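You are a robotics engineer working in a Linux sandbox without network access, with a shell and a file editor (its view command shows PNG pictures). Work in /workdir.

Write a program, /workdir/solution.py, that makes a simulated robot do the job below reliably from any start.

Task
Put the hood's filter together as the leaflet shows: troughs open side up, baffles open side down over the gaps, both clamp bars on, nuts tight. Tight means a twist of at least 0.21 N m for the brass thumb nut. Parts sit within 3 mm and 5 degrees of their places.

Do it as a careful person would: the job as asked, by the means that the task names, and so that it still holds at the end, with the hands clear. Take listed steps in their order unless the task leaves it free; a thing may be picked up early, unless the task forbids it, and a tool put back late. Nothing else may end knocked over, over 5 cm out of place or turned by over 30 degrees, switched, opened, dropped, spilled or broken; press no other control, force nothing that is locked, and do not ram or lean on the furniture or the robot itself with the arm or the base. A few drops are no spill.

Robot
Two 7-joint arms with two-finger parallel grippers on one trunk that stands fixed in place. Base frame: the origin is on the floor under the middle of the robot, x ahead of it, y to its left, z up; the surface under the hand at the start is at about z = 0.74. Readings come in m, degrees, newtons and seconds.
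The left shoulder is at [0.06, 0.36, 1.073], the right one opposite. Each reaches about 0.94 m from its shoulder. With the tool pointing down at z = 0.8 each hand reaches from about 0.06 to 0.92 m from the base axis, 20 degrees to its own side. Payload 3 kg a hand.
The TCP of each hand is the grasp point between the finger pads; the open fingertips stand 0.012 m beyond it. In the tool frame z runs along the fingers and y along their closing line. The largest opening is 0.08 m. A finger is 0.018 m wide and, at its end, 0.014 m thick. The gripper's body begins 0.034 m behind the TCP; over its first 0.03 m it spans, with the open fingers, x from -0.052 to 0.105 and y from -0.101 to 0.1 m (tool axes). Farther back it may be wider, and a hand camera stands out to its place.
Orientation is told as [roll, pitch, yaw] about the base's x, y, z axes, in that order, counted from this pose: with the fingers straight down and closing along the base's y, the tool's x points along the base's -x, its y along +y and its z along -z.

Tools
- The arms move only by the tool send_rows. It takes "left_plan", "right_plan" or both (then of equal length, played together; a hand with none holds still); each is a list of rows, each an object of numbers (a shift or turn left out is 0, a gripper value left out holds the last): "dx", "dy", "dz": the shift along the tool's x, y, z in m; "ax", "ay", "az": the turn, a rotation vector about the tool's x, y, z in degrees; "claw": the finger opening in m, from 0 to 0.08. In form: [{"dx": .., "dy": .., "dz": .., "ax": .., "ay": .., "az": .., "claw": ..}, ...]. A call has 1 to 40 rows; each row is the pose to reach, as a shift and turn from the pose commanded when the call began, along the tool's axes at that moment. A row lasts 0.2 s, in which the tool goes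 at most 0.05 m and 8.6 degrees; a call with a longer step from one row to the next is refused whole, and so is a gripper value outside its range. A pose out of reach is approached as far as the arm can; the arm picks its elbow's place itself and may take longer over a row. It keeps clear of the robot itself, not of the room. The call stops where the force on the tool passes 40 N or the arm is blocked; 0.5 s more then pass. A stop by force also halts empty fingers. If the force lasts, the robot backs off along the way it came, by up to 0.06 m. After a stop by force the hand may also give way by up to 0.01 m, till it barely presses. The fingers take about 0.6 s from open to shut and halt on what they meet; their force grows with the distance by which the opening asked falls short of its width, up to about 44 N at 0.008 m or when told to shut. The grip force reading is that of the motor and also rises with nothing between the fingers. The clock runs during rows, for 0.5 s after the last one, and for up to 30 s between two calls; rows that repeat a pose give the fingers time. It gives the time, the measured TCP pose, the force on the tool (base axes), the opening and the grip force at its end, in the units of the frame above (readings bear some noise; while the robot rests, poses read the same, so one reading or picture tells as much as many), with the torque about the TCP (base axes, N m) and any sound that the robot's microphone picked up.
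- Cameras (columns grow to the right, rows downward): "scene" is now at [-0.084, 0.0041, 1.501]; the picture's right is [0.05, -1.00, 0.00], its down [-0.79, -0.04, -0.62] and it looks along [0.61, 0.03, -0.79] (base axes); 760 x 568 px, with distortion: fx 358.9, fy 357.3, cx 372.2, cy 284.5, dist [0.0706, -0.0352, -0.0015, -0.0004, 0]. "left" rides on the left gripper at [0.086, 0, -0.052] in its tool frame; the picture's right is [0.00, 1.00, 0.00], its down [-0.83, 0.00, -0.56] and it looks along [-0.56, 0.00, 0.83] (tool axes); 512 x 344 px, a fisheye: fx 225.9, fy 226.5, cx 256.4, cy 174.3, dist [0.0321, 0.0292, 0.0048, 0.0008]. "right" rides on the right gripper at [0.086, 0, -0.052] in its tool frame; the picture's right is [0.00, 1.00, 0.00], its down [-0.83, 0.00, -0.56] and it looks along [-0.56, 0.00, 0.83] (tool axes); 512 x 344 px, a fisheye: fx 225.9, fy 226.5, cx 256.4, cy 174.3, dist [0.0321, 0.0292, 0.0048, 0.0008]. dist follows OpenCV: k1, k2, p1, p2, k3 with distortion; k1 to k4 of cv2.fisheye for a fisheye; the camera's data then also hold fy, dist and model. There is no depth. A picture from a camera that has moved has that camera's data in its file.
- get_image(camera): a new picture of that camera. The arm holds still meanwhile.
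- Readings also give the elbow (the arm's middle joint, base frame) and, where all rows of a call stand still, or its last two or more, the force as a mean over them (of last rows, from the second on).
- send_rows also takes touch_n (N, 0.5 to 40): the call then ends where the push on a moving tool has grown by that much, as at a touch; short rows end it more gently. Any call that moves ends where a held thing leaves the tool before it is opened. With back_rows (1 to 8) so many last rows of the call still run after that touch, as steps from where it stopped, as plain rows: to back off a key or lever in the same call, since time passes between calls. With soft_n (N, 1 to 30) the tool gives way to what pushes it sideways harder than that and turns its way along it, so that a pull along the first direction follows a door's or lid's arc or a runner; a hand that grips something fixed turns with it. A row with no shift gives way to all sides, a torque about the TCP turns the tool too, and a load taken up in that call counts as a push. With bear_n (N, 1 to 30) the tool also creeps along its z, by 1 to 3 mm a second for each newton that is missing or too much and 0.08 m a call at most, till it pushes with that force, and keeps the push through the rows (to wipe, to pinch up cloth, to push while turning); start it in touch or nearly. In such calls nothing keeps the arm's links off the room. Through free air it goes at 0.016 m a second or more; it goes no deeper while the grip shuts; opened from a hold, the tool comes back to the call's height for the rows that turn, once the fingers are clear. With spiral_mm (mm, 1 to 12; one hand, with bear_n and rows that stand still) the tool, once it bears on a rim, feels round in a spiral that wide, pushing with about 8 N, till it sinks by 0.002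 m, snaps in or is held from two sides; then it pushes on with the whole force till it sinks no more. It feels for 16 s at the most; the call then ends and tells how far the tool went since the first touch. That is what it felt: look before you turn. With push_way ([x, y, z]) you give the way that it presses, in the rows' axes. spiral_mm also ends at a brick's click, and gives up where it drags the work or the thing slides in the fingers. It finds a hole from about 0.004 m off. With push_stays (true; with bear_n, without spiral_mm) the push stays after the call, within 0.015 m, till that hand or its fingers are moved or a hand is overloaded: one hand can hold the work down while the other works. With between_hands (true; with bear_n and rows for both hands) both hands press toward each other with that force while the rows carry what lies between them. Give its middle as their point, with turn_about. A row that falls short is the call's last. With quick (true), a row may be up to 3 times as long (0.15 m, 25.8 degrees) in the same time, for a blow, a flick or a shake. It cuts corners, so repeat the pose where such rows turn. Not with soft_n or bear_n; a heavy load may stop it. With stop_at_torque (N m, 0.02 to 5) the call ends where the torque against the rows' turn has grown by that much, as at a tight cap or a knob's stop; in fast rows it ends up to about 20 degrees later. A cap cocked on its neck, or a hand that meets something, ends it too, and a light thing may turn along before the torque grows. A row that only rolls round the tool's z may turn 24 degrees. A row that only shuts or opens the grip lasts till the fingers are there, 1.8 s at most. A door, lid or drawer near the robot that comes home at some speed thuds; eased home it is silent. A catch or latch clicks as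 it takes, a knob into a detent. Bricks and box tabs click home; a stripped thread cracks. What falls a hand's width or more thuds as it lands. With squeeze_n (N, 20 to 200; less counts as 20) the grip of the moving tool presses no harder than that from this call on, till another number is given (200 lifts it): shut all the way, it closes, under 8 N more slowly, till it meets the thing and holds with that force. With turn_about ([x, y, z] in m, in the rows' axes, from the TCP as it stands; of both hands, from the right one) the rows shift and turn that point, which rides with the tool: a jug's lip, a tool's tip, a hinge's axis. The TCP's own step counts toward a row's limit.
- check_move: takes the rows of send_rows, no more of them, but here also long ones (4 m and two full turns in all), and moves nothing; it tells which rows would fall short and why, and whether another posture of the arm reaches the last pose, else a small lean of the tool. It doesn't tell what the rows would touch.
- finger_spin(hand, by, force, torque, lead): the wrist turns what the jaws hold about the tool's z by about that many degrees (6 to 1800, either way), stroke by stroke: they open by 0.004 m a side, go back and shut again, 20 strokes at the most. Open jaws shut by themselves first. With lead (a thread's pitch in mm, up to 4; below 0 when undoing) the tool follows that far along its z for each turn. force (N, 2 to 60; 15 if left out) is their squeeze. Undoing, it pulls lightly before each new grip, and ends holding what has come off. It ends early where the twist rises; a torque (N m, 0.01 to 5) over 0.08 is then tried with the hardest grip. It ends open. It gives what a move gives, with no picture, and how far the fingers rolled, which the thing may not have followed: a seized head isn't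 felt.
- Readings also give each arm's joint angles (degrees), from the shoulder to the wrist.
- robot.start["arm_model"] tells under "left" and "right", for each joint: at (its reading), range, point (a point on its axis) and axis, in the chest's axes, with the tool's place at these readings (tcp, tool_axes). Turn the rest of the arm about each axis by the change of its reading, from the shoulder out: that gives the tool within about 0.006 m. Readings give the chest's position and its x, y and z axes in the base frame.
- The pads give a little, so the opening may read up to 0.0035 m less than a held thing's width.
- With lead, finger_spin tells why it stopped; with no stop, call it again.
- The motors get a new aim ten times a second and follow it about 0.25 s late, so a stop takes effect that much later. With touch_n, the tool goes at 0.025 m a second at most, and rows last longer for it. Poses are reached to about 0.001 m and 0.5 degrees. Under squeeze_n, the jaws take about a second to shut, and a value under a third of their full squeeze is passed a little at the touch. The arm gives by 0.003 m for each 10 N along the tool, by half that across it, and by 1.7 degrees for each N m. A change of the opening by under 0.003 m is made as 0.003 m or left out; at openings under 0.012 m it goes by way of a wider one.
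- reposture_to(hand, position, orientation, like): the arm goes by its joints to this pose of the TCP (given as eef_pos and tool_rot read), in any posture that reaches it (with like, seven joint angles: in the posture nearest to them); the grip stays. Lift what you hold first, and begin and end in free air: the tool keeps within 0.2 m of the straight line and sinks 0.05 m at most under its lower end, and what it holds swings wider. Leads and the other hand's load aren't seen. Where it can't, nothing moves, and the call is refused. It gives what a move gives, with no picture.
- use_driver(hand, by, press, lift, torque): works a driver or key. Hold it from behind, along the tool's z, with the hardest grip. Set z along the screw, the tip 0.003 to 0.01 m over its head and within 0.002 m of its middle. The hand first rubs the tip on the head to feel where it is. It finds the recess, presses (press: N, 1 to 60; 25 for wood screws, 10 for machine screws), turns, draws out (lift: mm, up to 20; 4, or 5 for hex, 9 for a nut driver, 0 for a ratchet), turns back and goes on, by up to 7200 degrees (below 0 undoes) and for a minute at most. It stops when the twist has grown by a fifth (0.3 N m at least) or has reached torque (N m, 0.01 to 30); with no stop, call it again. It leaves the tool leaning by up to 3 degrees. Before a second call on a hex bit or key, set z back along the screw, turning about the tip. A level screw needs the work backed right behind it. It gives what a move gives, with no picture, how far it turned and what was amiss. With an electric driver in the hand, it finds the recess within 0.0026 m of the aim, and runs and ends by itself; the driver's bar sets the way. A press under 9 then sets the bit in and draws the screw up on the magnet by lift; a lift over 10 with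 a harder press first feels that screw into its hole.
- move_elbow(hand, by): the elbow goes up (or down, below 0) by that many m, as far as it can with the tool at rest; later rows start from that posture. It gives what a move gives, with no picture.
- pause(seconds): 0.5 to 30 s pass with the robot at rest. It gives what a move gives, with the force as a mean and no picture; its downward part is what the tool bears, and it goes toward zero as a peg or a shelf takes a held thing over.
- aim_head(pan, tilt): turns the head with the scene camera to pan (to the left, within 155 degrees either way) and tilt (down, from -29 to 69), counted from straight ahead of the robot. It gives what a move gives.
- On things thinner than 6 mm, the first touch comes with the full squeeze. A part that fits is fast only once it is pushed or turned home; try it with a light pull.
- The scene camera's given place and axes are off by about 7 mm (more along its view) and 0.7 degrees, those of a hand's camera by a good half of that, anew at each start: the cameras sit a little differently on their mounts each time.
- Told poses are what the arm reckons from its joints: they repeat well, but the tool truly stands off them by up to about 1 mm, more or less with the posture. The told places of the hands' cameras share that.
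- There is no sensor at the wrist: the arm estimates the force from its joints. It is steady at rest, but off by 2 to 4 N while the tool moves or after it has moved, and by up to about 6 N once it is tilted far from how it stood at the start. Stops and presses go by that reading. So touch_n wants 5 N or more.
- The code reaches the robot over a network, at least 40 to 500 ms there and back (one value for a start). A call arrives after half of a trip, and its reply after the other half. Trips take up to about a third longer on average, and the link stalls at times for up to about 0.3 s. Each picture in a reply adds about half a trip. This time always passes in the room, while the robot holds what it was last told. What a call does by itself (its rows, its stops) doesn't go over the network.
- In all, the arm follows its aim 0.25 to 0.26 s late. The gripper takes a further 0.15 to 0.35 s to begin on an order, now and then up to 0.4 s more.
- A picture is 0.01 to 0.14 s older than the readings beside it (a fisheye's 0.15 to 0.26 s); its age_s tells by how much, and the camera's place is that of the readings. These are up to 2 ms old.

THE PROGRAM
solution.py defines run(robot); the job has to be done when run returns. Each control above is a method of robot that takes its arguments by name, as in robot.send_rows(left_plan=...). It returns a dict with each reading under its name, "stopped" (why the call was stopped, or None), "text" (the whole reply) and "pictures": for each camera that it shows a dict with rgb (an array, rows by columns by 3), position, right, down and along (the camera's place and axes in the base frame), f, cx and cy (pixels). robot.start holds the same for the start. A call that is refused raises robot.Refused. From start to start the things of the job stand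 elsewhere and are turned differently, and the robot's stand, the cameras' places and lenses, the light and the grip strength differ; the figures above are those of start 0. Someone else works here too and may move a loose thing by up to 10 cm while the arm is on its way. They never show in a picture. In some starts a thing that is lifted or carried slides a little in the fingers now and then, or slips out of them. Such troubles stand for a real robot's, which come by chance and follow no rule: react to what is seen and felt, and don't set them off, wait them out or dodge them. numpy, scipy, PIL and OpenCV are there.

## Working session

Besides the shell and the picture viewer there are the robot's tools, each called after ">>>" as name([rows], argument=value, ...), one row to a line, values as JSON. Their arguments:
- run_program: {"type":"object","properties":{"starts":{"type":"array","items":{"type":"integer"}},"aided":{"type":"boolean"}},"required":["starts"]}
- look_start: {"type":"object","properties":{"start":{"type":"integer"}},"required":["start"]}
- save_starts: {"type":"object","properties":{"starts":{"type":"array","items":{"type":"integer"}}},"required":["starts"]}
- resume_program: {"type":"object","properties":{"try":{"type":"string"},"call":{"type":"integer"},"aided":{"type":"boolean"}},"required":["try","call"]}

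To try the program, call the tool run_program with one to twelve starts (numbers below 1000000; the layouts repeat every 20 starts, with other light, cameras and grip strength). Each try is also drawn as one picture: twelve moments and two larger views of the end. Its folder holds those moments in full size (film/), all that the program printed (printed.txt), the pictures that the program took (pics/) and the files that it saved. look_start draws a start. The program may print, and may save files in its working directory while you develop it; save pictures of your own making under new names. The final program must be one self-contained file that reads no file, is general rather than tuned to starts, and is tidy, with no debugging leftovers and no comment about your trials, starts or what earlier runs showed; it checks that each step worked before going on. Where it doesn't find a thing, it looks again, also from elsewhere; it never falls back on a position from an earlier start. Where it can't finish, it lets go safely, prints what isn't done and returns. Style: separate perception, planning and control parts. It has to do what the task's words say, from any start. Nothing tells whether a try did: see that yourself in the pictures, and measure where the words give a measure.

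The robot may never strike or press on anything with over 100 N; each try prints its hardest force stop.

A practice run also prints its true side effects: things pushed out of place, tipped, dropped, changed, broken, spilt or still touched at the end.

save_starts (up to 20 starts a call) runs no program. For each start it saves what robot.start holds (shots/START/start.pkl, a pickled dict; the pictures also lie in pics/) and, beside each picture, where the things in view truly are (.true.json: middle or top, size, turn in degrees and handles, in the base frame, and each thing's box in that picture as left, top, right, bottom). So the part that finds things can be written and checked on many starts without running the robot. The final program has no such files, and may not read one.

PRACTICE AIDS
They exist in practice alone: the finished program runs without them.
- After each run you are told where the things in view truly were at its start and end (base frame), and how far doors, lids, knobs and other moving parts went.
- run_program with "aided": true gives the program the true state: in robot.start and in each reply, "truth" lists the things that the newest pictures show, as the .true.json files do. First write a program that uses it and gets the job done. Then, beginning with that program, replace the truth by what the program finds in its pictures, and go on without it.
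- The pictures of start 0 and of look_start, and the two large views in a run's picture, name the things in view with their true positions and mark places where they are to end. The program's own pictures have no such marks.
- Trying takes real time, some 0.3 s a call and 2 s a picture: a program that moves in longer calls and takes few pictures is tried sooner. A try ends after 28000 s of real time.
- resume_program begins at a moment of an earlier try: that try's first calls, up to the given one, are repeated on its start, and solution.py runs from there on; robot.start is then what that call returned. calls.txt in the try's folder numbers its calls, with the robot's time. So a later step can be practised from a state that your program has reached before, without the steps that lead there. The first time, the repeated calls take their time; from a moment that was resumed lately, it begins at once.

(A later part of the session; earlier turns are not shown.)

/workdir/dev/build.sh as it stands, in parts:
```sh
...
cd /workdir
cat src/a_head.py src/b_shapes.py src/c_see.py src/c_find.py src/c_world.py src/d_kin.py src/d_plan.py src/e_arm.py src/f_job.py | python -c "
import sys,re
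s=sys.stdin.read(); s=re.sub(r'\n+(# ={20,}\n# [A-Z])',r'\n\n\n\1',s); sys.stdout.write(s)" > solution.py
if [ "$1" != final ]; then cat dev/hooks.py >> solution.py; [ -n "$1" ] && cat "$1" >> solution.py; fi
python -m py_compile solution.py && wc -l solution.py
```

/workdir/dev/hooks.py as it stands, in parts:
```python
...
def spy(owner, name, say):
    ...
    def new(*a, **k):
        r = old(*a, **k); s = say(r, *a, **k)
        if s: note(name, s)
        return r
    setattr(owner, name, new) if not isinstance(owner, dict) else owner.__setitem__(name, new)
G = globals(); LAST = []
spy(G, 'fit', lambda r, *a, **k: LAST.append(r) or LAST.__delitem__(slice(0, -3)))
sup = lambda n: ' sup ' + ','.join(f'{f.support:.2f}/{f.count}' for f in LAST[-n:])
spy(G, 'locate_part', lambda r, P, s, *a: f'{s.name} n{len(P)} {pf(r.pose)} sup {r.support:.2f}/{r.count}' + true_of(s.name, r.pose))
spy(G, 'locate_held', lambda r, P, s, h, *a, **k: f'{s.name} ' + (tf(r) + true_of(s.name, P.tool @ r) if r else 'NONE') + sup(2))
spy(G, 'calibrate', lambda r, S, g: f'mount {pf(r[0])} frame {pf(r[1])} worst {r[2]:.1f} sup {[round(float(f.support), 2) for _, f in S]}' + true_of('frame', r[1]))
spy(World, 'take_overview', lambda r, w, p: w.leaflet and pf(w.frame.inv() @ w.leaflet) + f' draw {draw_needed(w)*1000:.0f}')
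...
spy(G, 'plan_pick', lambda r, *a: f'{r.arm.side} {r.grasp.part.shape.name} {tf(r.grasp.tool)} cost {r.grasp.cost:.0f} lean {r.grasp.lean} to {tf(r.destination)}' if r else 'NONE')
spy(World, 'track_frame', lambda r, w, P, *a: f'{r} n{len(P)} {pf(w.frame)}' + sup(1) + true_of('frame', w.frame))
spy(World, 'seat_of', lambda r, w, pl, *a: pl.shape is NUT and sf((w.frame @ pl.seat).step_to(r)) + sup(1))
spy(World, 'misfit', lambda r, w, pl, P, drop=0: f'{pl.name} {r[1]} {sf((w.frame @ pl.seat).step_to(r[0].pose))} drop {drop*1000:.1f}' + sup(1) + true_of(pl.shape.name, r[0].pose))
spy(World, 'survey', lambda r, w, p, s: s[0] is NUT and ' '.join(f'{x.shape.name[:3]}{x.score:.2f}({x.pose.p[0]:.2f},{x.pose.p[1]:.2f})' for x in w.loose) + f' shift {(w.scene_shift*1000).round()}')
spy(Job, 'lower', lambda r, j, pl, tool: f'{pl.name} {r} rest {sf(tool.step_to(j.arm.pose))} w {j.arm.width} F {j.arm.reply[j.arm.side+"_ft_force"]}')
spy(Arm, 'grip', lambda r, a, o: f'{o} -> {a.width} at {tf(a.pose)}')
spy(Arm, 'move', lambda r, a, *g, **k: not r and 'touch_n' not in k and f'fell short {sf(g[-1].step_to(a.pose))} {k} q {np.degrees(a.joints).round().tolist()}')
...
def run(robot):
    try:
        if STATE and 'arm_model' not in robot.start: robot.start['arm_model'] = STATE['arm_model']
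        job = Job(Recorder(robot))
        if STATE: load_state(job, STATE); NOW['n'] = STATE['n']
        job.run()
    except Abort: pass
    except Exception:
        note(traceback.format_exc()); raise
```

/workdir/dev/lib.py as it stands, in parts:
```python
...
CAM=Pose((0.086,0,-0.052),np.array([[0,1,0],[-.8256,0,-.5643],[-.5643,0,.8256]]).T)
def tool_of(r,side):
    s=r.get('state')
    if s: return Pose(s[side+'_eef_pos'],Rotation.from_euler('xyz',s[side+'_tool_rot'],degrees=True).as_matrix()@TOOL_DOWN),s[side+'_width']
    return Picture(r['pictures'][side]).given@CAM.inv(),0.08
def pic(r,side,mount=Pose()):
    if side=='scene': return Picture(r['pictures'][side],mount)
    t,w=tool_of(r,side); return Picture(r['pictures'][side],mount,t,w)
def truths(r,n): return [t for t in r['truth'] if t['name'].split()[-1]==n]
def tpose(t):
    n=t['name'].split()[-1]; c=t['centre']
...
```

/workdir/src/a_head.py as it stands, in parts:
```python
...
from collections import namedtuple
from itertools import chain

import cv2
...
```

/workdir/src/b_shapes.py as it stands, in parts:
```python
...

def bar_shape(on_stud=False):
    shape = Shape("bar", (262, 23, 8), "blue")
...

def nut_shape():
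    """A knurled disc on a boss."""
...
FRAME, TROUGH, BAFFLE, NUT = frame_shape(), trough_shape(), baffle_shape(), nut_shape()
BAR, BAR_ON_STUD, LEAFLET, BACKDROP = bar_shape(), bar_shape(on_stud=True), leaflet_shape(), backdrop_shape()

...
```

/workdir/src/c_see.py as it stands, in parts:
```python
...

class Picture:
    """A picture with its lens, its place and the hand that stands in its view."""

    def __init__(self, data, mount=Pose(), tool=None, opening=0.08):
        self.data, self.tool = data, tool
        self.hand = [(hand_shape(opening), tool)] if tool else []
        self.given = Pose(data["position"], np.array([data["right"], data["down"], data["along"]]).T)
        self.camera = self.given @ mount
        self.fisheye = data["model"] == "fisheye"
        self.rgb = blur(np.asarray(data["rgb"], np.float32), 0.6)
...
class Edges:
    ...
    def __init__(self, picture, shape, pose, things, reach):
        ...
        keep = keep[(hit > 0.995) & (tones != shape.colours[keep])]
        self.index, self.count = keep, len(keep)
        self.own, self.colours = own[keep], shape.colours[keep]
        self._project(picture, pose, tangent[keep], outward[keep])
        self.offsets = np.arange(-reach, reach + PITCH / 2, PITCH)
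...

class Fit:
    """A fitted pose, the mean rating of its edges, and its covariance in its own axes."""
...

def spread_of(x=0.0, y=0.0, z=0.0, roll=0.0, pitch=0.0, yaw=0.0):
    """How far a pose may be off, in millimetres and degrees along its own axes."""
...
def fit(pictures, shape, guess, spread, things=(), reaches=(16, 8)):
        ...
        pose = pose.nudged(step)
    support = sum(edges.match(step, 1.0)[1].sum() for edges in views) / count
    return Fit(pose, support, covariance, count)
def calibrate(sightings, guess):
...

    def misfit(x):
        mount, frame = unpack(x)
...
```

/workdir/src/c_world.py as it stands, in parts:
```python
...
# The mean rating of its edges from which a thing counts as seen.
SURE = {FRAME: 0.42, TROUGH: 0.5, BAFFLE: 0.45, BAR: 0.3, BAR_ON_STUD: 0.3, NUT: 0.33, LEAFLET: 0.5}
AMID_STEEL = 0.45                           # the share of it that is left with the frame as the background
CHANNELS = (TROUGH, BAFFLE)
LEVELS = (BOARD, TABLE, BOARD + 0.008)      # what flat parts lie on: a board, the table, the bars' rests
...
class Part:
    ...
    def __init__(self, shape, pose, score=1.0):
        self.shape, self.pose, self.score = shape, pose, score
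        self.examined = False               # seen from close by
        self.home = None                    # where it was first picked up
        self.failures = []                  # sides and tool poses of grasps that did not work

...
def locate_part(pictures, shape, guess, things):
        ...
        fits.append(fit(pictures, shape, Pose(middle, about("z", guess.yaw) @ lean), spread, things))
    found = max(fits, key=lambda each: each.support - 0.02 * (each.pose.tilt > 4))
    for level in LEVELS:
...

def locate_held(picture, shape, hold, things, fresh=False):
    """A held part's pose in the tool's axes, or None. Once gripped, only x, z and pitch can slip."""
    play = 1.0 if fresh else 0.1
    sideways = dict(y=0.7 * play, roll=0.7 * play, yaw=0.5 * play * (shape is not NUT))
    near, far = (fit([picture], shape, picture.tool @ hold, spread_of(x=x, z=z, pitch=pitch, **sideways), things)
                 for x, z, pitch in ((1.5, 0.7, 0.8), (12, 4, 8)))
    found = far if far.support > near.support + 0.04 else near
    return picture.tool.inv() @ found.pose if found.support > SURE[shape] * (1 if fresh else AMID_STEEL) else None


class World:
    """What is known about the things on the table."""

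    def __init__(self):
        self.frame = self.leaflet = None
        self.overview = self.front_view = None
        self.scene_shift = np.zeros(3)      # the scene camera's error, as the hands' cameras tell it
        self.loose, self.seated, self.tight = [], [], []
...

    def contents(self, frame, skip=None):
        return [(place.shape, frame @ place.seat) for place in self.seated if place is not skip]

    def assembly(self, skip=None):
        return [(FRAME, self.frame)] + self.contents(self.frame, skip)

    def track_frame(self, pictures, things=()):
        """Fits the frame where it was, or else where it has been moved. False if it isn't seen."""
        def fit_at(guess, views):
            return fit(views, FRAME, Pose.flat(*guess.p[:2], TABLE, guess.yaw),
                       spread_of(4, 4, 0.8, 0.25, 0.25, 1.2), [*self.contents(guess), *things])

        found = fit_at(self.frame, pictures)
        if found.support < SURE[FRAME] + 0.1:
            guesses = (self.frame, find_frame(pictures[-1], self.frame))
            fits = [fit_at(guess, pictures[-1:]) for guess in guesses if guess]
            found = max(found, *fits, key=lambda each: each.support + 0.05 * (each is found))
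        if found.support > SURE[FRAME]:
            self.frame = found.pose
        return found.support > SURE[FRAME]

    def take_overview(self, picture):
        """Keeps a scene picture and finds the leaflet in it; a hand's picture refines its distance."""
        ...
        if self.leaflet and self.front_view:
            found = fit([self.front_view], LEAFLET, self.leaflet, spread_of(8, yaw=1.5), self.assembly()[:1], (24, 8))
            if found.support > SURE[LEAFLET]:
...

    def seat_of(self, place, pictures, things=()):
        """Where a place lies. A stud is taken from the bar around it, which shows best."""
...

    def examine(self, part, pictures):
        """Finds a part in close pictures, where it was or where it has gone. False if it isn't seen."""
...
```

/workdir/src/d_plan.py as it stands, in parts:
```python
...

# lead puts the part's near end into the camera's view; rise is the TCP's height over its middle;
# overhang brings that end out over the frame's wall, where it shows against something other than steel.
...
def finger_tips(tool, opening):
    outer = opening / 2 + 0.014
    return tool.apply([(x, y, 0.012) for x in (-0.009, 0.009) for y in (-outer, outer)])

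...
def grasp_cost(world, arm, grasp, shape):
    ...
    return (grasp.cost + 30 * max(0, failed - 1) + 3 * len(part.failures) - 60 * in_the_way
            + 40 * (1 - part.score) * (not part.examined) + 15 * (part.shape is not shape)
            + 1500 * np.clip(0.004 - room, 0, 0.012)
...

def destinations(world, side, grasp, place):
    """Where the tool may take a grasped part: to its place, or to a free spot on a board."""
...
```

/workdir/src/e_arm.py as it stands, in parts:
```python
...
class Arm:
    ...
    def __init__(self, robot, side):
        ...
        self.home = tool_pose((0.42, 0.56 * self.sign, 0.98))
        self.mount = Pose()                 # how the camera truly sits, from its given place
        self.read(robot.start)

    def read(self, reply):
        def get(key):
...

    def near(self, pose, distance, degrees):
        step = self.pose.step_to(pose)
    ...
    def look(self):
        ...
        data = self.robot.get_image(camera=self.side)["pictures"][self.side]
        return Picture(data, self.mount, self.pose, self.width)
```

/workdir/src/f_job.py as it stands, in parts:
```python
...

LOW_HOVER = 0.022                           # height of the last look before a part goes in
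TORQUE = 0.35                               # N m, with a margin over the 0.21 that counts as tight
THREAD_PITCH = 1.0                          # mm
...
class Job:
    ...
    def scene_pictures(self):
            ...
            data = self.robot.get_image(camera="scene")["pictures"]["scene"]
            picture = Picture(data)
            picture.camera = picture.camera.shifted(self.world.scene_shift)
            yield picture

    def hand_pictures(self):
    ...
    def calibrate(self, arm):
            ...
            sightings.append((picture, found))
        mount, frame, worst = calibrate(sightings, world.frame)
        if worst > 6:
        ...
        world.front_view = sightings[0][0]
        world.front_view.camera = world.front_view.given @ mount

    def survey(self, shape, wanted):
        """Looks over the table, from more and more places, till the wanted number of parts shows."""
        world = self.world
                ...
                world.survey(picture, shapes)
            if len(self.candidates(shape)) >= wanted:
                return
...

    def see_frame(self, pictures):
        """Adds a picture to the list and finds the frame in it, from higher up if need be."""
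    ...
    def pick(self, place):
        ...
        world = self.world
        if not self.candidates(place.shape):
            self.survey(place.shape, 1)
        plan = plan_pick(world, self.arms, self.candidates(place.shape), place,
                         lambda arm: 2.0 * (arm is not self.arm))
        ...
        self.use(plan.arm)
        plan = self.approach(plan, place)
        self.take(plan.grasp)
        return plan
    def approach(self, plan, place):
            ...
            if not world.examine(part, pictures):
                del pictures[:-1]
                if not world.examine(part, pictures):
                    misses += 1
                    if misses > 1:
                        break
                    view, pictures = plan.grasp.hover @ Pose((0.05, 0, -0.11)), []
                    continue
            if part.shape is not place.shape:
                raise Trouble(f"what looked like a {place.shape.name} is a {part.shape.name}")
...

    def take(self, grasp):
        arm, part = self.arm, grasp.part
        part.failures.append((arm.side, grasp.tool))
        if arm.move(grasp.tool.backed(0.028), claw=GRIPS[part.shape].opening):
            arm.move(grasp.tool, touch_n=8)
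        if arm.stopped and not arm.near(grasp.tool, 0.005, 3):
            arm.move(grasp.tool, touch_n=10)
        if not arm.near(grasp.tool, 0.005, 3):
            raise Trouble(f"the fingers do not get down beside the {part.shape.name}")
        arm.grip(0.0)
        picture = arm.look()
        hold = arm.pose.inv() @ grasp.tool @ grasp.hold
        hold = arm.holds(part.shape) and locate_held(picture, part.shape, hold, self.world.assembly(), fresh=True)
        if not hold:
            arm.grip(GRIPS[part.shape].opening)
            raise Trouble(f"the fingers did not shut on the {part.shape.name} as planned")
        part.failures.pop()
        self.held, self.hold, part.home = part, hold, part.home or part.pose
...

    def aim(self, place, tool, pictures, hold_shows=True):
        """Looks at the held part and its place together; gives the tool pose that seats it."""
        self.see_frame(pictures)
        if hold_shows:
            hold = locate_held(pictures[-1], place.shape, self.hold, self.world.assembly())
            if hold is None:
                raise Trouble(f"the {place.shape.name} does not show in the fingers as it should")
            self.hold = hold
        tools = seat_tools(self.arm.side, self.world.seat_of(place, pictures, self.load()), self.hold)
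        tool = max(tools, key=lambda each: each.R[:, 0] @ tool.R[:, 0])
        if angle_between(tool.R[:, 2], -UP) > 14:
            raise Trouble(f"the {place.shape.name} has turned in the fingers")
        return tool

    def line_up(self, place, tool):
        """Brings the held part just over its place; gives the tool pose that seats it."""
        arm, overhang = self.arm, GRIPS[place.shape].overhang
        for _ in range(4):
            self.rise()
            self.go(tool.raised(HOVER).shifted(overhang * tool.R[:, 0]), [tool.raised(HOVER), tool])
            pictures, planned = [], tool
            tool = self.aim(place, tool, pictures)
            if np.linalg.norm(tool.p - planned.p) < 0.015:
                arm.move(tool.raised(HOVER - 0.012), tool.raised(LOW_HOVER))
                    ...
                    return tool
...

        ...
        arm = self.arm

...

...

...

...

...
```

```bash
cd /workdir && python - <<'E'
def sub(path,a,b,n=1):
    s=open(path).read(); assert s.count(a)==n,(path,a,s.count(a)); open(path,'w').write(s.replace(a,b))
def between(path,a,b,new):
    s=open(path).read(); i=s.index(a); j=s.index(b,i) if b else len(s); open(path,'w').write(s[:i]+new+s[j:])
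p='src/c_see.py'
sub(p,'''class Picture:
    """A picture with its lens, its place and the hand that stands in its view."""

    def __init__(self, data, mount=Pose(), tool=None, opening=0.08):
        self.data, self.tool = data, tool
        self.hand = [(hand_shape(opening), tool)] if tool else []
        self.given = Pose(data["position"], np.array([data["right"], data["down"], data["along"]]).T)
        self.camera = self.given @ mount
''','''def told_camera(data):
    return Pose(data["position"], np.array([data["right"], data["down"], data["along"]]).T)


class Picture:
    """A picture with its lens, its place and the hand that stands in its view."""

    def __init__(self, data, camera, tool=None, opening=0.08):
        self.data, self.camera, self.tool = data, camera, tool
        self.hand = [(hand_shape(opening), tool)] if tool else []
''')
sub(p,'''        self.index, self.count = keep, len(keep)
        self.own, self.colours = own[keep], shape.colours[keep]
''','''        self.count, self.own, self.colours = len(keep), own[keep], shape.colours[keep]
        self.crosswise = np.abs(tangent[keep, 1]) > 0.7
''')
between(p,'class Fit:','def spread_of','''# support is the mean rating of all edges, latest that in the last picture, ends that of the edges
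# which fix the place along the shape's length; the covariance is in the shape's own axes.
Fit = namedtuple("Fit", "pose support latest ends count covariance", defaults=(0.0, 0.0, 0.0, 0, np.eye(6)))


''')
between(p,'    support = sum(edges.match(step, 1.0)',None,'''    ratings = [edges.match(step, 1.0)[1] for edges in views]
    ends = np.concatenate([rating[edges.crosswise] for rating, edges in zip(ratings, views)])
    means = [each.sum() / max(len(each), 6) for each in (np.concatenate(ratings), ratings[-1], ends)]
    return Fit(pose, *means, count, covariance)


def calibrate(sightings, mount, frame):
    """The camera's mount and the frame's place that best explain fits from several sides.

    sightings holds pairs of a picture and the frame's fit in it, with all six axes free."""
    slack = np.diag(spread_of(0.4, 0.4, 0.4, 0.1, 0.1, 0.1) ** 2)     # the arm's own error
    weights = [np.linalg.inv(np.linalg.cholesky(found.covariance + slack)) for _, found in sightings]

    def unpack(x):
        return mount.nudged(x[:6]), frame.nudged(np.r_[x[6:8], 0, 0, 0, x[8]])

    def misfit(x):
        new_mount, new_frame = unpack(x)
        misses = [weight @ found.pose.step_to(picture.camera @ (picture.tool @ new_mount).inv() @ new_frame)
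                  for weight, (picture, found) in zip(weights, sightings)]
        return np.concatenate([*misses, x[:6] / spread_of(6, 6, 6, 0.6, 0.6, 0.6)])

    result = least_squares(misfit, np.zeros(9), x_scale=1e-3, loss="soft_l1", f_scale=2.0)
    return (*unpack(result.x), np.abs(result.fun).max())
''')
p='src/e_arm.py'
sub(p,'''        self.mount = Pose()                 # how the camera truly sits, from its given place
        self.read(robot.start)
''','''        self.read(robot.start)
        self.mount = self.pose.inv() @ told_camera(robot.start["pictures"][side])
''')
sub(p,'Picture(data, self.mount, self.pose, self.width)','Picture(data, self.pose @ self.mount, self.pose, self.width)')
p='src/c_world.py'
sub(p,'''        self.examined = False               # seen from close by
''','''        self.examined = False               # seen from close by
        self.felt = False                   # just touched where it lies in the frame
''')
sub(p,'each.support - 0.02 * (each.pose.tilt > 4)','each.support - 0.03 * (each.pose.tilt > 4)')
between(p,'def locate_held','class World','''def locate_held(picture, shape, hold, things, fresh=False):
    """A held part's pose in the tool's axes, or None. Once gripped, only x, z and pitch can slip."""
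    play = 1.0 if fresh else 0.2
    sideways = dict(y=0.7 * play, roll=0.7 * play, yaw=0.5 * play * (shape is not NUT))
    near, far = (fit([picture], shape, picture.tool @ hold, spread_of(x=x, z=z, pitch=pitch, **sideways), things)
                 for x, z, pitch in ((1.5, 0.7, 0.8), (12, 4, 6)))
    found = far if far.support + far.ends > near.support + near.ends + 0.15 else near
    if min(found.support, 1.5 * found.ends) < SURE[shape] * (1 if fresh else 0.5):
        return None
    seen = picture.tool.inv() @ found.pose
    if shape in CHANNELS and not fresh:     # their sides mirror the frame, so only the near end counts
        ends = shape.edges[np.abs(shape.edges[:, 1, 1]) > 0.7, 0]
        return hold.shifted([seen.apply(ends)[:, 0].max() - hold.apply(ends)[:, 0].max(), 0, 0])
    return seen


''')
between(p,'    def examine(','    def misfit','''    def wanted(self, shape):
        return sum(place.shape is shape and place not in self.seated for place in PLACES)

    def candidates(self, shape):
        """The parts of a shape, and the most doubtful look-alikes if there are too many of those."""
        parts = []
        for kind in kin_of(shape):
            alike = sorted((part for part in self.loose if part.shape is kind), key=lambda part: -part.score)
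            parts += alike if kind is shape else alike[self.wanted(kind):]
        return parts

    def examine(self, part, pictures):
        """Finds a part in close pictures, where it was or where it has gone. False if it isn't seen.

        Pictures from before it was moved are taken off the list."""
        kin = kin_of(part.shape)
        hits = find_parts(pictures[-1], kin, self.frame, self.leaflet, around(part.pose.p, 0.24), least=0.3)
        guesses = sorted((pose for _, _, pose in hits), key=lambda pose: np.linalg.norm(pose.p - part.pose.p))
        for guess in [part.pose] * part.examined + guesses[:3]:
            for first in range(len(pictures)):
                fits = {shape: locate_part(pictures[first:], shape, guess, self.assembly())
                        for shape in kin if self.wanted(shape)}
                shape = max(fits, key=lambda each: fits[each].support + 0.06 * (each is part.shape))
                found = fits[shape]
                if min(found.support, found.latest, 2 * found.ends) > SURE[shape] and found.count > 30:
                    part.shape, part.pose, part.examined, part.score = shape, found.pose, True, 1.0
                    self.loose = [other for other in self.loose
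                                  if other is part or room_around(other.pose.p, shape, part.pose) > 0]
                    del pictures[:first]
                    return True
        return False

''')
p='src/d_plan.py'
between(p,'# lead puts the part','HOVER = ','''# The openings are for taking a part, letting it go and feeling its top. lead puts its near end into
# the camera's view; rise is the TCP's height over its middle; overhang brings the near end out over
# the frame's wall, where it shows against something other than steel.
Grip = namedtuple("Grip", "opening release feel lead rise overhang")
GRIPS = {TROUGH: Grip(0.050, 0.047, 0.028, 0.0, 0.0075, 0.038),
         BAFFLE: Grip(0.050, 0.046, 0.018, 0.013, 0.0075, 0.026),
         BAR: Grip(0.036, 0.034, 0.013, 0.0, 0.009, 0.0),
         NUT: Grip(0.040, 0.038, None, 0.0, 0.0085, 0.0)}
FINGER_TIP = 0.012                          # beyond the TCP
''')
sub(p,'(x, y, 0.012) for x in','(x, y, FINGER_TIP) for x in')
sub(p,'''            + 40 * (1 - part.score) * (not part.examined) + 15 * (part.shape is not shape)''','''            + 40 * (1 - part.score) + 30 * (part.shape is not shape)''')
p='src/f_job.py'
sub(p,'''            picture = Picture(data)
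            picture.camera = picture.camera.shifted(self.world.scene_shift)
            yield picture
''','''            yield Picture(data, told_camera(data).shifted(self.world.scene_shift))
''')
sub(p,'calibrate(sightings, world.frame)','calibrate(sightings, arm.mount, world.frame)')
sub(p,'world.front_view.given @ mount','world.front_view.tool @ mount')
sub(p,'''    def survey(self, shape, wanted):
        """Looks over the table, from more and more places, till the wanted number of parts shows."""''','''    def survey(self, shape):
        """Looks over the table, from more and more places, till a part of the shape shows."""''')
between(p,'            if len(self.candidates(shape)) >= wanted:','    def see_frame','''            if world.candidates(shape):
                return

''')
sub(p,'''        if not self.candidates(place.shape):
            self.survey(place.shape, 1)
        plan = plan_pick(world, self.arms, self.candidates(place.shape), place,''','''        if not world.candidates(place.shape):
            self.survey(place.shape)
        plan = plan_pick(world, self.arms, world.candidates(place.shape), place,''')
sub(p,'''        plan = self.approach(plan, place)
        self.take(plan.grasp)''','''        if plan.grasp.part.felt:
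            self.go(plan.grasp.hover, [plan.grasp.tool], GRIPS[place.shape].opening)
        else:
            plan = self.approach(plan, place)
        self.take(plan.grasp)''')
sub(p,'''                del pictures[:-1]
                if not world.examine(part, pictures):
                    misses += 1
                    if misses > 1:
                        break
                    view, pictures = plan.grasp.hover @ Pose((0.05, 0, -0.11)), []
                    continue
''','''                misses += 1
                if misses > 1:
                    break
                view, pictures = plan.grasp.hover @ Pose((0.05, 0, -0.11)), []
                continue
''')
between(p,'    def take(self','        part.failures.pop()','''    def take(self, grasp):
        arm, part = self.arm, grasp.part
        felt, part.felt = part.felt, False
        part.failures.append((arm.side, grasp.tool))
        if arm.move(grasp.tool.backed(0.028), claw=GRIPS[part.shape].opening):
            arm.feel_to(grasp.tool, 0.004, 8)
        if not arm.near(grasp.tool, 0.005, 3):
            raise Trouble(f"the fingers do not get down beside the {part.shape.name}")
        arm.grip(0.0)
        hold = arm.holds(part.shape) and arm.pose.inv() @ grasp.tool @ grasp.hold
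        if hold and not felt:
            hold = locate_held(arm.look(), part.shape, hold, self.world.assembly(), fresh=True)
        if not hold:
            arm.grip(GRIPS[part.shape].opening)
            raise Trouble(f"the fingers did not shut on the {part.shape.name} as planned")
''')
between(p,'    def aim(self','    def confirm(self','''    def aim(self, place, tool, pictures, hold_shows=True):
        """Looks at the held part and its place together; gives the tool pose that seats it."""
        self.see_frame(pictures)
        if hold_shows:
            things = [(BACKDROP, self.world.frame)] if place.shape in CHANNELS else self.world.assembly()
            hold = locate_held(pictures[-1], place.shape, self.hold, things)
            if hold is None:
                raise Trouble(f"the {place.shape.name} does not show in the fingers as it should")
            self.hold = hold
        tools = seat_tools(self.arm.side, self.world.seat_of(place, pictures, self.load()), self.hold)
        tool = max(tools, key=lambda each: each.R[:, 0] @ tool.R[:, 0])
        if angle_between(tool.R[:, 2], -UP) > 14:
            raise Trouble(f"the {place.shape.name} has turned in the fingers")
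        return tool

    def line_up(self, place, tool):
        """Brings the held part just over its place; gives the tool pose that seats it."""
        arm, overhang = self.arm, GRIPS[place.shape].overhang
        for _ in range(4):
            self.rise()
            self.go(tool.raised(HOVER).shifted(overhang * tool.R[:, 0]), [tool.raised(HOVER), tool])
            pictures, planned = [], tool
            tool = self.aim(place, tool, pictures)
            if np.linalg.norm(tool.p - planned.p) < 0.015:
                arm.move(tool.raised(HOVER - 0.012), tool.raised(LOW_HOVER))
                tool = self.aim(place, tool, pictures, hold_shows=not overhang)
                if arm.near(tool.raised(LOW_HOVER), 0.004, 2.5):
                    return tool
        raise Trouble(f"the {place.shape.name} does not stay over its place")

    def lower(self, place, tool):
        """Feels the held part down, round about if it catches; gives how far above its seat the hand ends."""
        arm = self.arm
        arm.move(tool.raised(LOW_HOVER - 0.003))
        arm.feel_to(tool.raised(-0.005), 0.0085, 6)
        self.check_grip()
        if arm.pose.p[2] - tool.p[2] > 0.0035 or place.shape is NUT:
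            arm.send([{"dz": 0.0}] * 2, bear_n=8, spiral_mm=2.5 if place.shape is NUT else 4)
            self.check_grip()
        return arm.pose.p[2] - tool.p[2]

    def insert(self, place, tool):
        """Sets the held part into its place. A hand that ends a little high may hold a part that has slid."""
        for allowed in (0.0035, 0.0105, 0.0105):
            tool = self.line_up(place, tool)
            if self.lower(place, tool) < allowed:
                return
        raise Trouble(f"the {place.name} does not go into its place")

    def feel_top(self, place, pose):
        """Whether the middle of a part that was left at this pose is as high as it should be; also its pose."""
        arm, seat = self.arm, pose.at_height(TABLE + place.seat.p[2])
        tool = tool_pose(seat.raised(place.shape.height / 2 + FINGER_TIP).p, split_yaw(arm.side, arm.pose.R)[0])
        arm.grip(GRIPS[place.shape].feel)
        arm.move(tool.raised(0.022))
        arm.feel_to(tool.raised(-0.012), 0.0145, 6)
        excess = arm.pose.p[2] - tool.p[2]
        self.rise()
        return abs(excess) < SEAT_TOLERANCE, Pose.flat(*seat.raised(excess).p, pose.yaw)

''')
sub(p,'''        part, _ = self.let_go(GRIPS[place.shape].release)
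        right, pose = self.confirm(place)
        if not right:
            self.keep_track_of(part, pose)
''','''        part, pose = self.let_go(GRIPS[place.shape].release)
        right, pose = self.confirm(place) if place.shape is NUT else self.feel_top(place, pose)
        if not right:
            self.keep_track_of(part, pose)
            part.felt = place.shape is not NUT
''')
sub(p,'''        self.arm.move(tool, touch_n=8)
        if not self.arm.near(tool, 0.003, 3):
            self.arm.move(tool, touch_n=10)
        if not''','''        self.arm.feel_to(tool, 0.003, 8)
        if not''')
sub(p,'self.survey(NUT, 1)','self.survey(NUT)'); sub(p,'self.survey(TROUGH, 7)','self.survey(TROUGH)')
sub(p,'''LOW_HOVER = 0.022                           # height of the last look before a part goes in
''','''LOW_HOVER = 0.025                           # height of the last look before a part goes in
SEAT_TOLERANCE = 0.0027
''')
sub('src/e_arm.py','''    def near(self''','''    def feel_to(self, goal, slack, push):
        """Moves till a touch. One that comes more than slack before the goal has to bear a second push."""
        self.move(goal, touch_n=push)
        if self.stopped and np.linalg.norm(goal.p - self.pose.p) > slack:
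            self.move(goal, touch_n=push + 2)

    def near(self''')
p='dev/hooks.py'
sub(p,"f'{f.support:.2f}/{f.count}' for f in LAST[-n:]","f'{f.support:.2f}|{f.latest:.2f}|{f.ends:.2f}/{f.count}' for f in LAST[-n:]")
sub(p,"sup {r.support:.2f}/{r.count}'","sup {r.support:.2f}|{r.latest:.2f}|{r.ends:.2f}/{r.count}'")
sub(p,"lambda r, S, g: f'mount {pf(r[0])}","lambda r, S, m, g: f'mount {pf(CAM.inv() @ r[0])}")
sub(p,"G = globals()","CAM = Pose((0.086, 0, -0.052), np.array([[0, 1, 0], [-.8256, 0, -.5643], [-.5643, 0, .8256]]).T)\nG = globals()")
sub(p,"f'{pl.name} {r} rest","f'{pl.name} {r*1000:.1f} rest")
sub(p,"spy(Arm, 'grip'","spy(Job, 'feel_top', lambda r, j, pl, pose: f'{pl.name} {r[0]} excess {(r[1].p[2] - TABLE - pl.seat.p[2])*1000:.1f}')\nspy(Arm, 'grip'")
sub(p,"f'{r} n{len(P)} {pf(w.frame)}' + sup(1)","f'{r} n{len(P)} {pf(w.frame)}' + sup(3)")
sub(p,"        if STATE and 'arm_model' not in robot.start: robot.start['arm_model'] = STATE['arm_model']\n","""        if STATE:
            robot.start['arm_model'] = STATE['arm_model']
            robot.start['pictures'] = {s: dict(position=[0, 0, 0], right=[1, 0, 0], down=[0, 1, 0], along=[0, 0, 1]) for s in ('left', 'right')}
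""")
sub(p,"s = say(r, *a, **k)\n        if s: note(name, s)","s = say(r, *a, **k)\n        if s: note(name, s); LAST.clear()")
p='dev/lib.py'
between(p,'def tool_of','def truths','''def tool_of(r,side):
    s=r.get('state')
    if s: return Pose(s[side+'_eef_pos'],Rotation.from_euler('xyz',s[side+'_tool_rot'],degrees=True).as_matrix()@TOOL_DOWN),s[side+'_width']
    return told_camera(r['pictures'][side])@CAM.inv(),0.08
def scene(d): return Picture(d,told_camera(d))
def pic(r,side,mount=Pose()):
    if side=='scene': return scene(r['pictures'][side])
    t,w=tool_of(r,side); return Picture(r['pictures'][side],t@CAM@mount,t,w)
''')
sub(p,"return Picture(r['pictures'][side])\n    r['state']","return scene(r['pictures'][side])\n    r['state']")
E
sed -i 's/p=Picture(st\[.pictures.\]\[.scene.\])/p=scene(st["pictures"]["scene"])/' dev/t14.py; dev/build.sh; sed -n '/def track_frame/,/def take_overview/p' src/c_world.py | head -20
```

```text
1802 solution.py
    def track_frame(self, pictures, things=()):
        """Fits the frame where it was, or else where it has been moved. False if it isn't seen."""
        def fit_at(guess, views):
            return fit(views, FRAME, Pose.flat(*guess.p[:2], TABLE, guess.yaw),
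                       spread_of(4, 4, 0.8, 0.25, 0.25, 1.2), [*self.contents(guess), *things])

        found = fit_at(self.frame, pictures)
        if found.support < SURE[FRAME] + 0.1:
            guesses = (self.frame, find_frame(pictures[-1], self.frame))
            fits = [fit_at(guess, pictures[-1:]) for guess in guesses if guess]
            found = max(found, *fits, key=lambda each: each.support + 0.05 * (each is found))
        if found.support > SURE[FRAME]:
            self.frame = found.pose
        return found.support > SURE[FRAME]

    def take_overview(self, picture):
```

```bash
cd /workdir && cat > dev/t24.py <<'E'
from lib import *
for run,pairs in(('013_start13',[(181,186),(192,196),(133,137),(31,35)]),('013_start16',[(127,130)]),('013_start3',[(125,128)])):
    path='runs/'+run; R=records(path); M=mounts(path); L=open(path+'/log.txt').read()
    W=World(); W.frame=pose_of(re.findall(r'frame (\(\S+\)) worst',L)[-1])
    imgs=[n for n,x in enumerate(R) if x[0]=='get_image']
    for a,b in pairs:
        a=min(n for n in imgs if n>=a); b=min(n for n in imgs if n>a)
        P=[rpic(R,n,M[R[n][1]['camera']]) for n in(a,b)]
        t=min([t for t in R[b][2]['truth'] if t['name'].split()[-1] in('trough','baffle')],key=lambda t:np.linalg.norm(t['centre']-P[1].tool.p)); 
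        hits=find_parts(P[1],CHANNELS,W.frame,None,around(t['centre'],.24),least=.3); h=min(hits,key=lambda h:np.linalg.norm(h[2].p-t['centre']))
        o=f"{run}:{a},{b} true {t['name'].split()[-1]} T{t['tilt']} hit {h[1].name} {h[0]:.2f}"
        for sh in CHANNELS:
            t0=time.time(); f=locate_part(P,sh,h[2],W.assembly()); o+=f" | {sh.name} {f.support:.2f},{f.latest:.2f},{f.ends:.2f} err {np.round((f.pose.p-t['centre'])*1000,1)} T{f.pose.tilt:.0f} {time.time()-t0:.1f}s"
        print(o)
    o=[]
    for n,txt in re.findall(r'\[(\d+) \d+s\] track_frame True n2 (\(\S+\))',L)[:14]:
        n=int(n); a=max(k for k in imgs if k<n); P=[rpic(R,k,M[R[k][1]['camera']]) for k in(a,n)]
        F=pose_of(txt); W.seated=[pl for pl in PLACES[:7] if any(np.linalg.norm(t['centre']-(F@pl.seat).p)<.006 for t in R[n][2]['truth'])]
        m=re.findall(rf'\[{a} \d+s\] locate_held (\w+) (\(\S+\))',L); th=[]
        if m: h=pose_of(m[0][1]); th=[({'trough':TROUGH,'baffle':BAFFLE}[m[0][0]],P[1].tool@Pose(h.p,h.R@TOOL_DOWN))]
        f=fit(P,FRAME,Pose.flat(*F.p[:2],TABLE,F.yaw),spread_of(4,4,.8,.25,.25,1.2),W.contents(F)+th)
        g=fit(P[1:],FRAME,Pose.flat(F.p[0]+.03,F.p[1]+.025,TABLE,F.yaw),spread_of(1,1,.8,.25,.25,.2),W.contents(F)+th)
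        o.append(f'{n}:{f.support:.2f},{f.latest:.2f}(x{g.support:.2f})')
    W.seated=[]; print(' '.join(o))
E
python dev/t24.py
```

```text
013_start13:181,186 true baffle T18 hit trough 0.84 | trough 0.54,0.41,0.25 err [-1.2 15.2 -0.5] T23 0.7s | baffle 0.62,0.60,0.78 err [-0.1 -1.3  0.3] T16 0.7sTraceback (most recent call last):
  File "/workdir/dev/t24.py", line 13, in <module>
    t0=time.time(); f=locate_part(P,sh,h[2],W.assembly()); o+=f" | {sh.name} {f.support:.2f},{f.latest:.2f},{f.ends:.2f} err {np.round((f.pose.p-t['centre'])*1000,1)} T{f.pose.tilt:.0f} {time.time()-t0:.1f}s"
                      ~~~~~~~~~~~^^^^^^^^^^^^^^^^^^^^^^^^
  File "src/c_world.py", line 52, in locate_part
    found.pose = Pose.flat(*found.pose.p[:2], level + shape.height / 2, found.pose.yaw)
    ^^^^^^^^^^
AttributeError: can't set attribute
```

```bash
cd /workdir && python - <<'E'
p='src/c_world.py'; s=open(p).read()
s=s.replace("found.pose = Pose.flat(*found.pose.p[:2], level + shape.height / 2, found.pose.yaw)","return found._replace(pose=Pose.flat(*found.pose.p[:2], level + shape.height / 2, found.pose.yaw))")
open(p,'w').write(s)
E
python dev/t24.py
```

```text
013_start13:181,186 true baffle T18 hit trough 0.84 | trough 0.54,0.41,0.25 err [-1.2 15.2 -0.5] T23 0.7s | baffle 0.62,0.60,0.78 err [-0.1 -1.3  0.3] T16 0.7s
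013_start13:192,196 true baffle T18 hit baffle 0.91 | trough 0.61,0.47,0.42 err [ 3.4 15.2  5. ] T0 0.7s | baffle 0.67,0.62,0.80 err [-0.1 -1.4 -1.4] T14 0.8s
013_start13:133,137 true trough T0 hit trough 0.82 | trough 0.40,0.88,0.35 err [-0.1 -2.3  0. ] T0 0.7s | baffle 0.40,0.83,0.43 err [  4.3 -17.4  -4.9] T8 0.6s
013_start13:31,35 true trough T0 hit trough 0.85 | trough 0.95,0.94,0.95 err [-0.6 -1.6  0. ] T0 0.7s | baffle 0.62,0.63,0.92 err [-1.3 15.7 -0.5] T7 0.7s
48:0.55,0.61(x0.07) 61:0.56,0.62(x0.08) 74:0.56,0.62(x0.09) 121:0.54,0.60(x0.08) 154:0.54,0.64(x0.10)
013_start16:127,130 true baffle T0 hit baffle 0.95 | trough 0.65,0.58,0.51 err [  0.2 -15.3  -4.1] T13 0.7s | baffle 0.68,0.57,0.88 err [-0.4  0.8 -1.4] T3 0.9s
62:0.56,0.64(x0.14) 88:0.57,0.69(x0.10) 116:0.48,0.52(x0.15) 143:0.48,0.57(x0.13) 155:0.62,0.63(x0.12) 190:0.47,0.56(x0.14) 203:0.46,0.57(x0.15) 216:0.47,0.57(x0.16) 247:0.49,0.55(x0.14) 260:0.50,0.58(x0.12) 273:0.50,0.56(x0.14) 304:0.47,0.57(x0.15) 317:0.47,0.60(x0.16) 330:0.46,0.56(x0.16)
013_start3:125,128 true baffle T0 hit baffle 0.98 | trough 0.56,0.43,0.35 err [ -0.7 -14.   -2.5] T15 0.5s | baffle 0.69,0.66,0.85 err [ 0.1  1.4 -2.9] T2 0.8s
62:0.53,0.57(x0.11) 88:0.56,0.64(x0.04) 114:0.45,0.46(x0.09) 142:0.52,0.52(x0.16) 155:0.65,0.64(x0.17) 190:0.58,0.63(x0.13) 203:0.58,0.62(x0.13) 216:0.57,0.61(x0.22) 247:0.53,0.60(x0.13) 260:0.52,0.58(x0.14) 273:0.51,0.57(x0.14) 321:0.57,0.61(x0.14) 334:0.61,0.64(x0.11) 347:0.59,0.61(x0.13)
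```

```bash
cd /workdir && python - <<'E'
def sub(path,a,b,n=1):
    s=open(path).read(); assert s.count(a)==n,(path,a,s.count(a)); open(path,'w').write(s.replace(a,b))
def between(path,a,b,new):
    s=open(path).read(); i=s.index(a); j=s.index(b,i) if b else len(s); open(path,'w').write(s[:i]+new+s[j:])
p='src/b_shapes.py'
between(p,'def bar_shape','def nut_shape','''def bar_shape():
    shape = Shape("bar", (262, 23, 8), "blue")
    shape.box("blue", (-131.1, 131.1), (-11.5, 11.5), (-4, 4), 4, edges="top", creases="top")
    for x in (-121, 0, 121):
        shape.cylinder("black", x, 0, 3.1, (4, 4), 16, edges="top", creases="top")
    return shape


''')
sub(p,'BAR, BAR_ON_STUD, LEAFLET, BACKDROP = bar_shape(), bar_shape(on_stud=True), leaflet_shape(), backdrop_shape()','BAR, LEAFLET, BACKDROP = bar_shape(), leaflet_shape(), backdrop_shape()')
open(p,'a').write('''

@lru_cache(maxsize=None)
def assembled(*places):
    """The frame with these places filled. The bars hide its end walls, so their edges stand in."""
    shape = frame_shape()
    for place in places:
        for box in place.shape.boxes:
            shape.solid(*place.seat.apply(box).T / MM)
        if place.shape is BAR:
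            x = place.seat.p[0] / MM
            shape.box("blue", (x - 11.5, x + 11.5), (-131.1, 131.1), (26, 34), 4, edges="top", creases="top")
            shape.cylinder("steel", x, 0, 2.9, (34, 42), 12, edges="top side")
    return shape
''')
sub('src/a_head.py','from itertools import chain\n','from functools import lru_cache\nfrom itertools import chain\n')
p='src/c_world.py'
sub(p,'FRAME: 0.42, TROUGH: 0.5, BAFFLE: 0.45, BAR: 0.3, BAR_ON_STUD: 0.3,','FRAME: 0.36, TROUGH: 0.5, BAFFLE: 0.45, BAR: 0.3,')
between(p,'    def contents(','    def take_overview','''    def assembly(self, skip=None):
        return [(assembled(*(place for place in self.seated if place is not skip)), self.frame)]

    def track_frame(self, pictures, things=()):
        """Fits the frame where it was, or else where it has been moved. False if it isn't seen."""
        def fit_at(guess, views):
            return fit(views, assembled(*self.seated), Pose.flat(*guess.p[:2], TABLE, guess.yaw),
                       spread_of(4, 4, 0.8, 0.25, 0.25, 1.2), things)

        found = fit_at(self.frame, pictures)
        if min(found.support, found.latest) < SURE[FRAME] + 0.08:
            guesses = (self.frame, find_frame(pictures[-1], self.frame))
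            fits = [fit_at(guess, pictures[-1:]) for guess in guesses if guess]
            found = max(found, *fits, key=lambda each: each.latest + 0.05 * (each is found))
        if found.latest > SURE[FRAME]:
            self.frame = found.pose
        return found.latest > SURE[FRAME]

''')
sub(p,'self.assembly()[:1], (24, 8))','self.assembly(), (24, 8))')
between(p,'    def seat_of','    def survey','')
sub(p,'fits[each].support + 0.06 * (each is part.shape))','fits[each].support + 0.5 * fits[each].ends\n                            + 0.08 * (each is part.shape))')
sub(p,'each.support - 0.03 * (each.pose.tilt > 4)','each.support + 0.2 * each.ends - 0.03 * (each.pose.tilt > 4)')
p='src/d_plan.py'
between(p,'# The openings are for','FINGER_TIP','''# The openings are for taking a part, letting it go and feeling its top. lead puts its near end into
# the camera's view; rise is the TCP's height over its middle.
Grip = namedtuple("Grip", "opening release feel lead rise")
GRIPS = {TROUGH: Grip(0.050, 0.047, 0.028, 0.0, 0.0075), BAFFLE: Grip(0.050, 0.046, 0.018, 0.013, 0.0075),
         BAR: Grip(0.036, 0.034, 0.013, 0.0, 0.009), NUT: Grip(0.040, 0.038, None, 0.0, 0.0085)}
''')
sub(p,'def destinations(','''def lookout(frame, place, tool, height):
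    """A pose near a seat from which the camera sees the frame's walls past the held part.

    A channel's near end then stands out over the wall, where it shows against something other than steel."""
    back, inward = {TROUGH: (0.038, 0), BAFFLE: (0.026, 0), BAR: (0.05, 0.035), NUT: (0.05, 0.012)}[place.shape]
    return tool.raised(height).shifted(back * tool.R[:, 0] - inward * np.sign(place.seat.p[0]) * frame.R[:, 0])


def destinations(''')
p='src/f_job.py'
sub(p,'self.world.seat_of(place, pictures, self.load()), self.hold)','self.world.frame @ place.seat, self.hold)')
sub(p,'arm, overhang = self.arm, GRIPS[place.shape].overhang','arm = self.arm')
sub(p,'self.go(tool.raised(HOVER).shifted(overhang * tool.R[:, 0]), [','self.go(lookout(self.world.frame, place, tool, HOVER), [')
sub(p,'hold_shows=not overhang','hold_shows=place.shape not in CHANNELS')
between(p,'    def stand_over','    def reach_down','''    def stand_over(self, place, drop=0.0):
        """Looks at a seated part from near by; gives the tool pose that grasps it, and the picture."""
        arm, grip = self.arm, GRIPS[place.shape]

        def grasp():
            seat = (self.world.frame @ place.seat).raised(grip.rise - drop)
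            tool = seat_tools(arm.side, seat, Pose(R=TOOL_DOWN))[0]
            return tool_pose(tool.p, split_yaw(arm.side, tool.R)[0])

        for _ in range(4):
            planned, pictures = grasp(), []
            self.go(lookout(self.world.frame, place, planned, 0.04), [planned], grip.opening)
            self.see_frame(pictures)
            if np.linalg.norm(grasp().p - planned.p) < 0.015:
                self.go(grasp().raised(0.035), [grasp()])
                self.see_frame(pictures)
                if arm.near(grasp().raised(0.035), 0.005, 3):
                    return grasp(), pictures
        raise Trouble(f"the hand does not get over the {place.name}")

''')
between(p,'    def confirm(self','    def fill(','')
sub(p,'''        right, pose = self.confirm(place) if place.shape is NUT else self.feel_top(place, pose)
        if not right:
            self.keep_track_of(part, pose)
            part.felt = place.shape is not NUT
            raise Trouble(f"the {place.name} does not sit right")
''','''        if place.shape is not NUT:          # a nut is looked at before it is turned
            right, pose = self.feel_top(place, pose)
            if not right:
                self.keep_track_of(part, pose)
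                part.felt = True
                raise Trouble(f"the {place.name} does not sit right")
''')
sub(p,'self.reach_down(self.stand_over(NEAR_BAR))','self.reach_down(self.stand_over(NEAR_BAR)[0])')
between(p,'            tool = self.stand_over(place, drop)','            if stopped and','''            tool, pictures = self.stand_over(place, drop)
            right, pose = self.world.find_nut_on(place, pictures, drop)
            if not right:
                self.world.seated.remove(place)
                self.keep_track_of(Part(NUT, pose), pose)
                raise Trouble(f"the {place.name} is not on its stud")
            drop = float(np.clip(TABLE + place.seat.p[2] - pose.p[2], 0, NUT_RUN))
''')
between('src/c_world.py','    def misfit',None,'''    def find_nut_on(self, place, pictures, drop):
        """Whether the nut sits squarely on its stud, and its pose; drop is how far down it should have run."""
        seat = (self.frame @ place.seat).raised(-drop)
        found = fit(pictures, NUT, seat, spread_of(2.5, 2.5, 2.5, 3, 3), self.assembly(place))
        off = np.linalg.norm((found.pose.p - seat.p)[:2])
        return off < 0.0025 and found.pose.tilt < 7 and found.support > 0.7 * SURE[NUT], found.pose
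''')
sub('src/c_world.py','''AMID_STEEL = 0.45                           # the share of it that is left with the frame as the background
''','')
p='dev/hooks.py'
s=open(p).read(); s='\n'.join(l for l in s.split('\n') if "'seat_of'" not in l and "'misfit'" not in l)
s=s.replace("spy(World, 'survey'","spy(World, 'find_nut_on', lambda r, w, pl, P, drop: f'{pl.name} {r[0]} {sf((w.frame @ pl.seat).step_to(r[1]))} drop {drop*1000:.1f}' + sup(1) + true_of('nut', r[1]))\nspy(World, 'survey'",1)
open(p,'w').write(s)
E
ls runs/007_start0 runs/006_start0; sed -n 1,25p dev/t16.py | cut -c1-220
```

```text
runs/006_start0:
calls.txt
film
film.png
pics
printed.txt
shots.pkl
solution.py

runs/007_start0:
calls.txt
film
film.png
pics
printed.txt
shots.pkl
solution.py
from lib import *
ims=[]
for s,ns in ((0,(40,44)),(16,(41,45))):
    path=f'runs/011_start{s}'; R=records(path); M=mounts(path); F=tpose(truths(R[0][2],'frame')[0])
    for n in ns:
        p=rpic(R,n,M[R[n][1]['camera']]); h=Pose((-.001,0,.0075),TOOL_DOWN)
        f=fit([p],TROUGH,p.tool@h,spread_of(2.5,.7,1,1,2,.7),[(FRAME,F)]); print(fmt(p.tool.inv()@f.pose),f.support)
        ims.append(draw(p,[(TROUGH,f.pose)],2))
sheet([ims[0],ims[1],ims[3]],'tmp/a.png',scale=.8)
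```

```bash
cd /workdir && cat > dev/t25.py <<'E'
from lib import *
for run in('005_start0','006_start0','007_start0'):
    S=pickle.load(open(f'runs/{run}/shots.pkl','rb'))
    for i,r in enumerate(S.values() if isinstance(S,dict) else S):
        if isinstance(r,tuple): r=r[-1]
        b=[t for t in r.get('truth',[]) if t['name'].endswith('bar') and abs(t['centre'][2]-.770)<.002]
        if b: print(run,i,list(r['pictures']),len(b),'state' in r,[np.round(t['centre'],3).tolist() for t in truths(r,'nut')][:2])
E
python dev/t25.py | head -30; python -c "
import pickle; m=pickle.load(open('/workdir/tmp/mounts.pkl','rb')); print(type(m), list(m)[:6])"
```

```text
<class 'dict'> [(3, 'left'), (3, 'right'), (10, 'left'), (10, 'right'), (14, 'left'), (14, 'right')]Traceback (most recent call last):
  File "/workdir/dev/t25.py", line 3, in <module>
    S=pickle.load(open(f'runs/{run}/shots.pkl','rb'))
                  ~~~~^^^^^^^^^^^^^^^^^^^^^^^^^^^^^^
FileNotFoundError: [Errno 2] No such file or directory: 'runs/005_start0/shots.pkl'
```

```bash
cd /workdir && sed -i "s/'005_start0',//" dev/t25.py; python dev/t25.py | head -30; python -c "
import pickle; m=pickle.load(open('/workdir/runs/007_start0/shots.pkl','rb')); print(type(m), len(m), [list(x) if isinstance(x,dict) else type(x) for x in (m if isinstance(m,list) else m.values())][:2])"
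```

```text
006_start0 0 ['left'] 2 True [[0.334, 0.448, 0.759], [0.342, 0.395, 0.759]]
006_start0 1 ['left'] 2 True [[0.334, 0.448, 0.759], [0.342, 0.395, 0.759]]
006_start0 2 ['left'] 2 True [[0.334, 0.448, 0.759], [0.342, 0.395, 0.759]]
006_start0 3 ['left'] 2 True [[0.334, 0.448, 0.759], [0.342, 0.395, 0.759]]
006_start0 4 ['left'] 2 True [[0.334, 0.448, 0.759], [0.342, 0.395, 0.759]]
006_start0 5 ['left'] 2 True [[0.334, 0.448, 0.759], [0.342, 0.395, 0.759]]
006_start0 6 ['left'] 2 True [[0.334, 0.448, 0.759], [0.342, 0.395, 0.759]]
006_start0 7 ['left'] 2 True [[0.334, 0.448, 0.759], [0.342, 0.395, 0.759]]
006_start0 8 ['left'] 2 True [[0.334, 0.448, 0.759], [0.342, 0.395, 0.759]]
006_start0 9 ['left'] 2 True [[0.334, 0.448, 0.759], [0.342, 0.395, 0.759]]
007_start0 0 ['left'] 2 True [[0.334, 0.448, 0.759], [0.342, 0.395, 0.838]]
007_start0 1 ['left'] 2 True [[0.334, 0.448, 0.759], [0.449, 0.019, 0.797]]
007_start0 2 ['left'] 2 True [[0.334, 0.448, 0.759], [0.449, 0.02, 0.787]]
007_start0 3 ['left'] 2 True [[0.334, 0.448, 0.759], [0.448, 0.018, 0.786]]
007_start0 4 ['left'] 2 True [[0.334, 0.448, 0.759], [0.447, 0.019, 0.784]]
007_start0 5 ['left'] 2 True [[0.334, 0.448, 0.759], [0.444, 0.022, 0.782]]
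007_start0 6 ['left'] 2 True [[0.334, 0.448, 0.759], [0.445, 0.022, 0.781]]
007_start0 7 ['left'] 2 True [[0.334, 0.448, 0.759], [0.445, 0.022, 0.781]]
007_start0 8 ['left'] 2 True [[0.333, 0.448, 0.839], [0.445, 0.022, 0.781]]
007_start0 9 ['left'] 2 True [[0.637, 0.037, 0.796], [0.445, 0.022, 0.781]]
007_start0 10 ['left'] 2 True [[0.637, 0.037, 0.789], [0.445, 0.022, 0.781]]
007_start0 11 ['left'] 2 True [[0.667, 0.058, 0.747], [0.445, 0.022, 0.781]]
007_start0 12 ['left'] 2 True [[0.667, 0.058, 0.747], [0.445, 0.022, 0.781]]
007_start0 13 ['left'] 2 True [[0.667, 0.058, 0.747], [0.445, 0.022, 0.781]]
<class 'list'> 14 [<class 'tuple'>, <class 'tuple'>]
```

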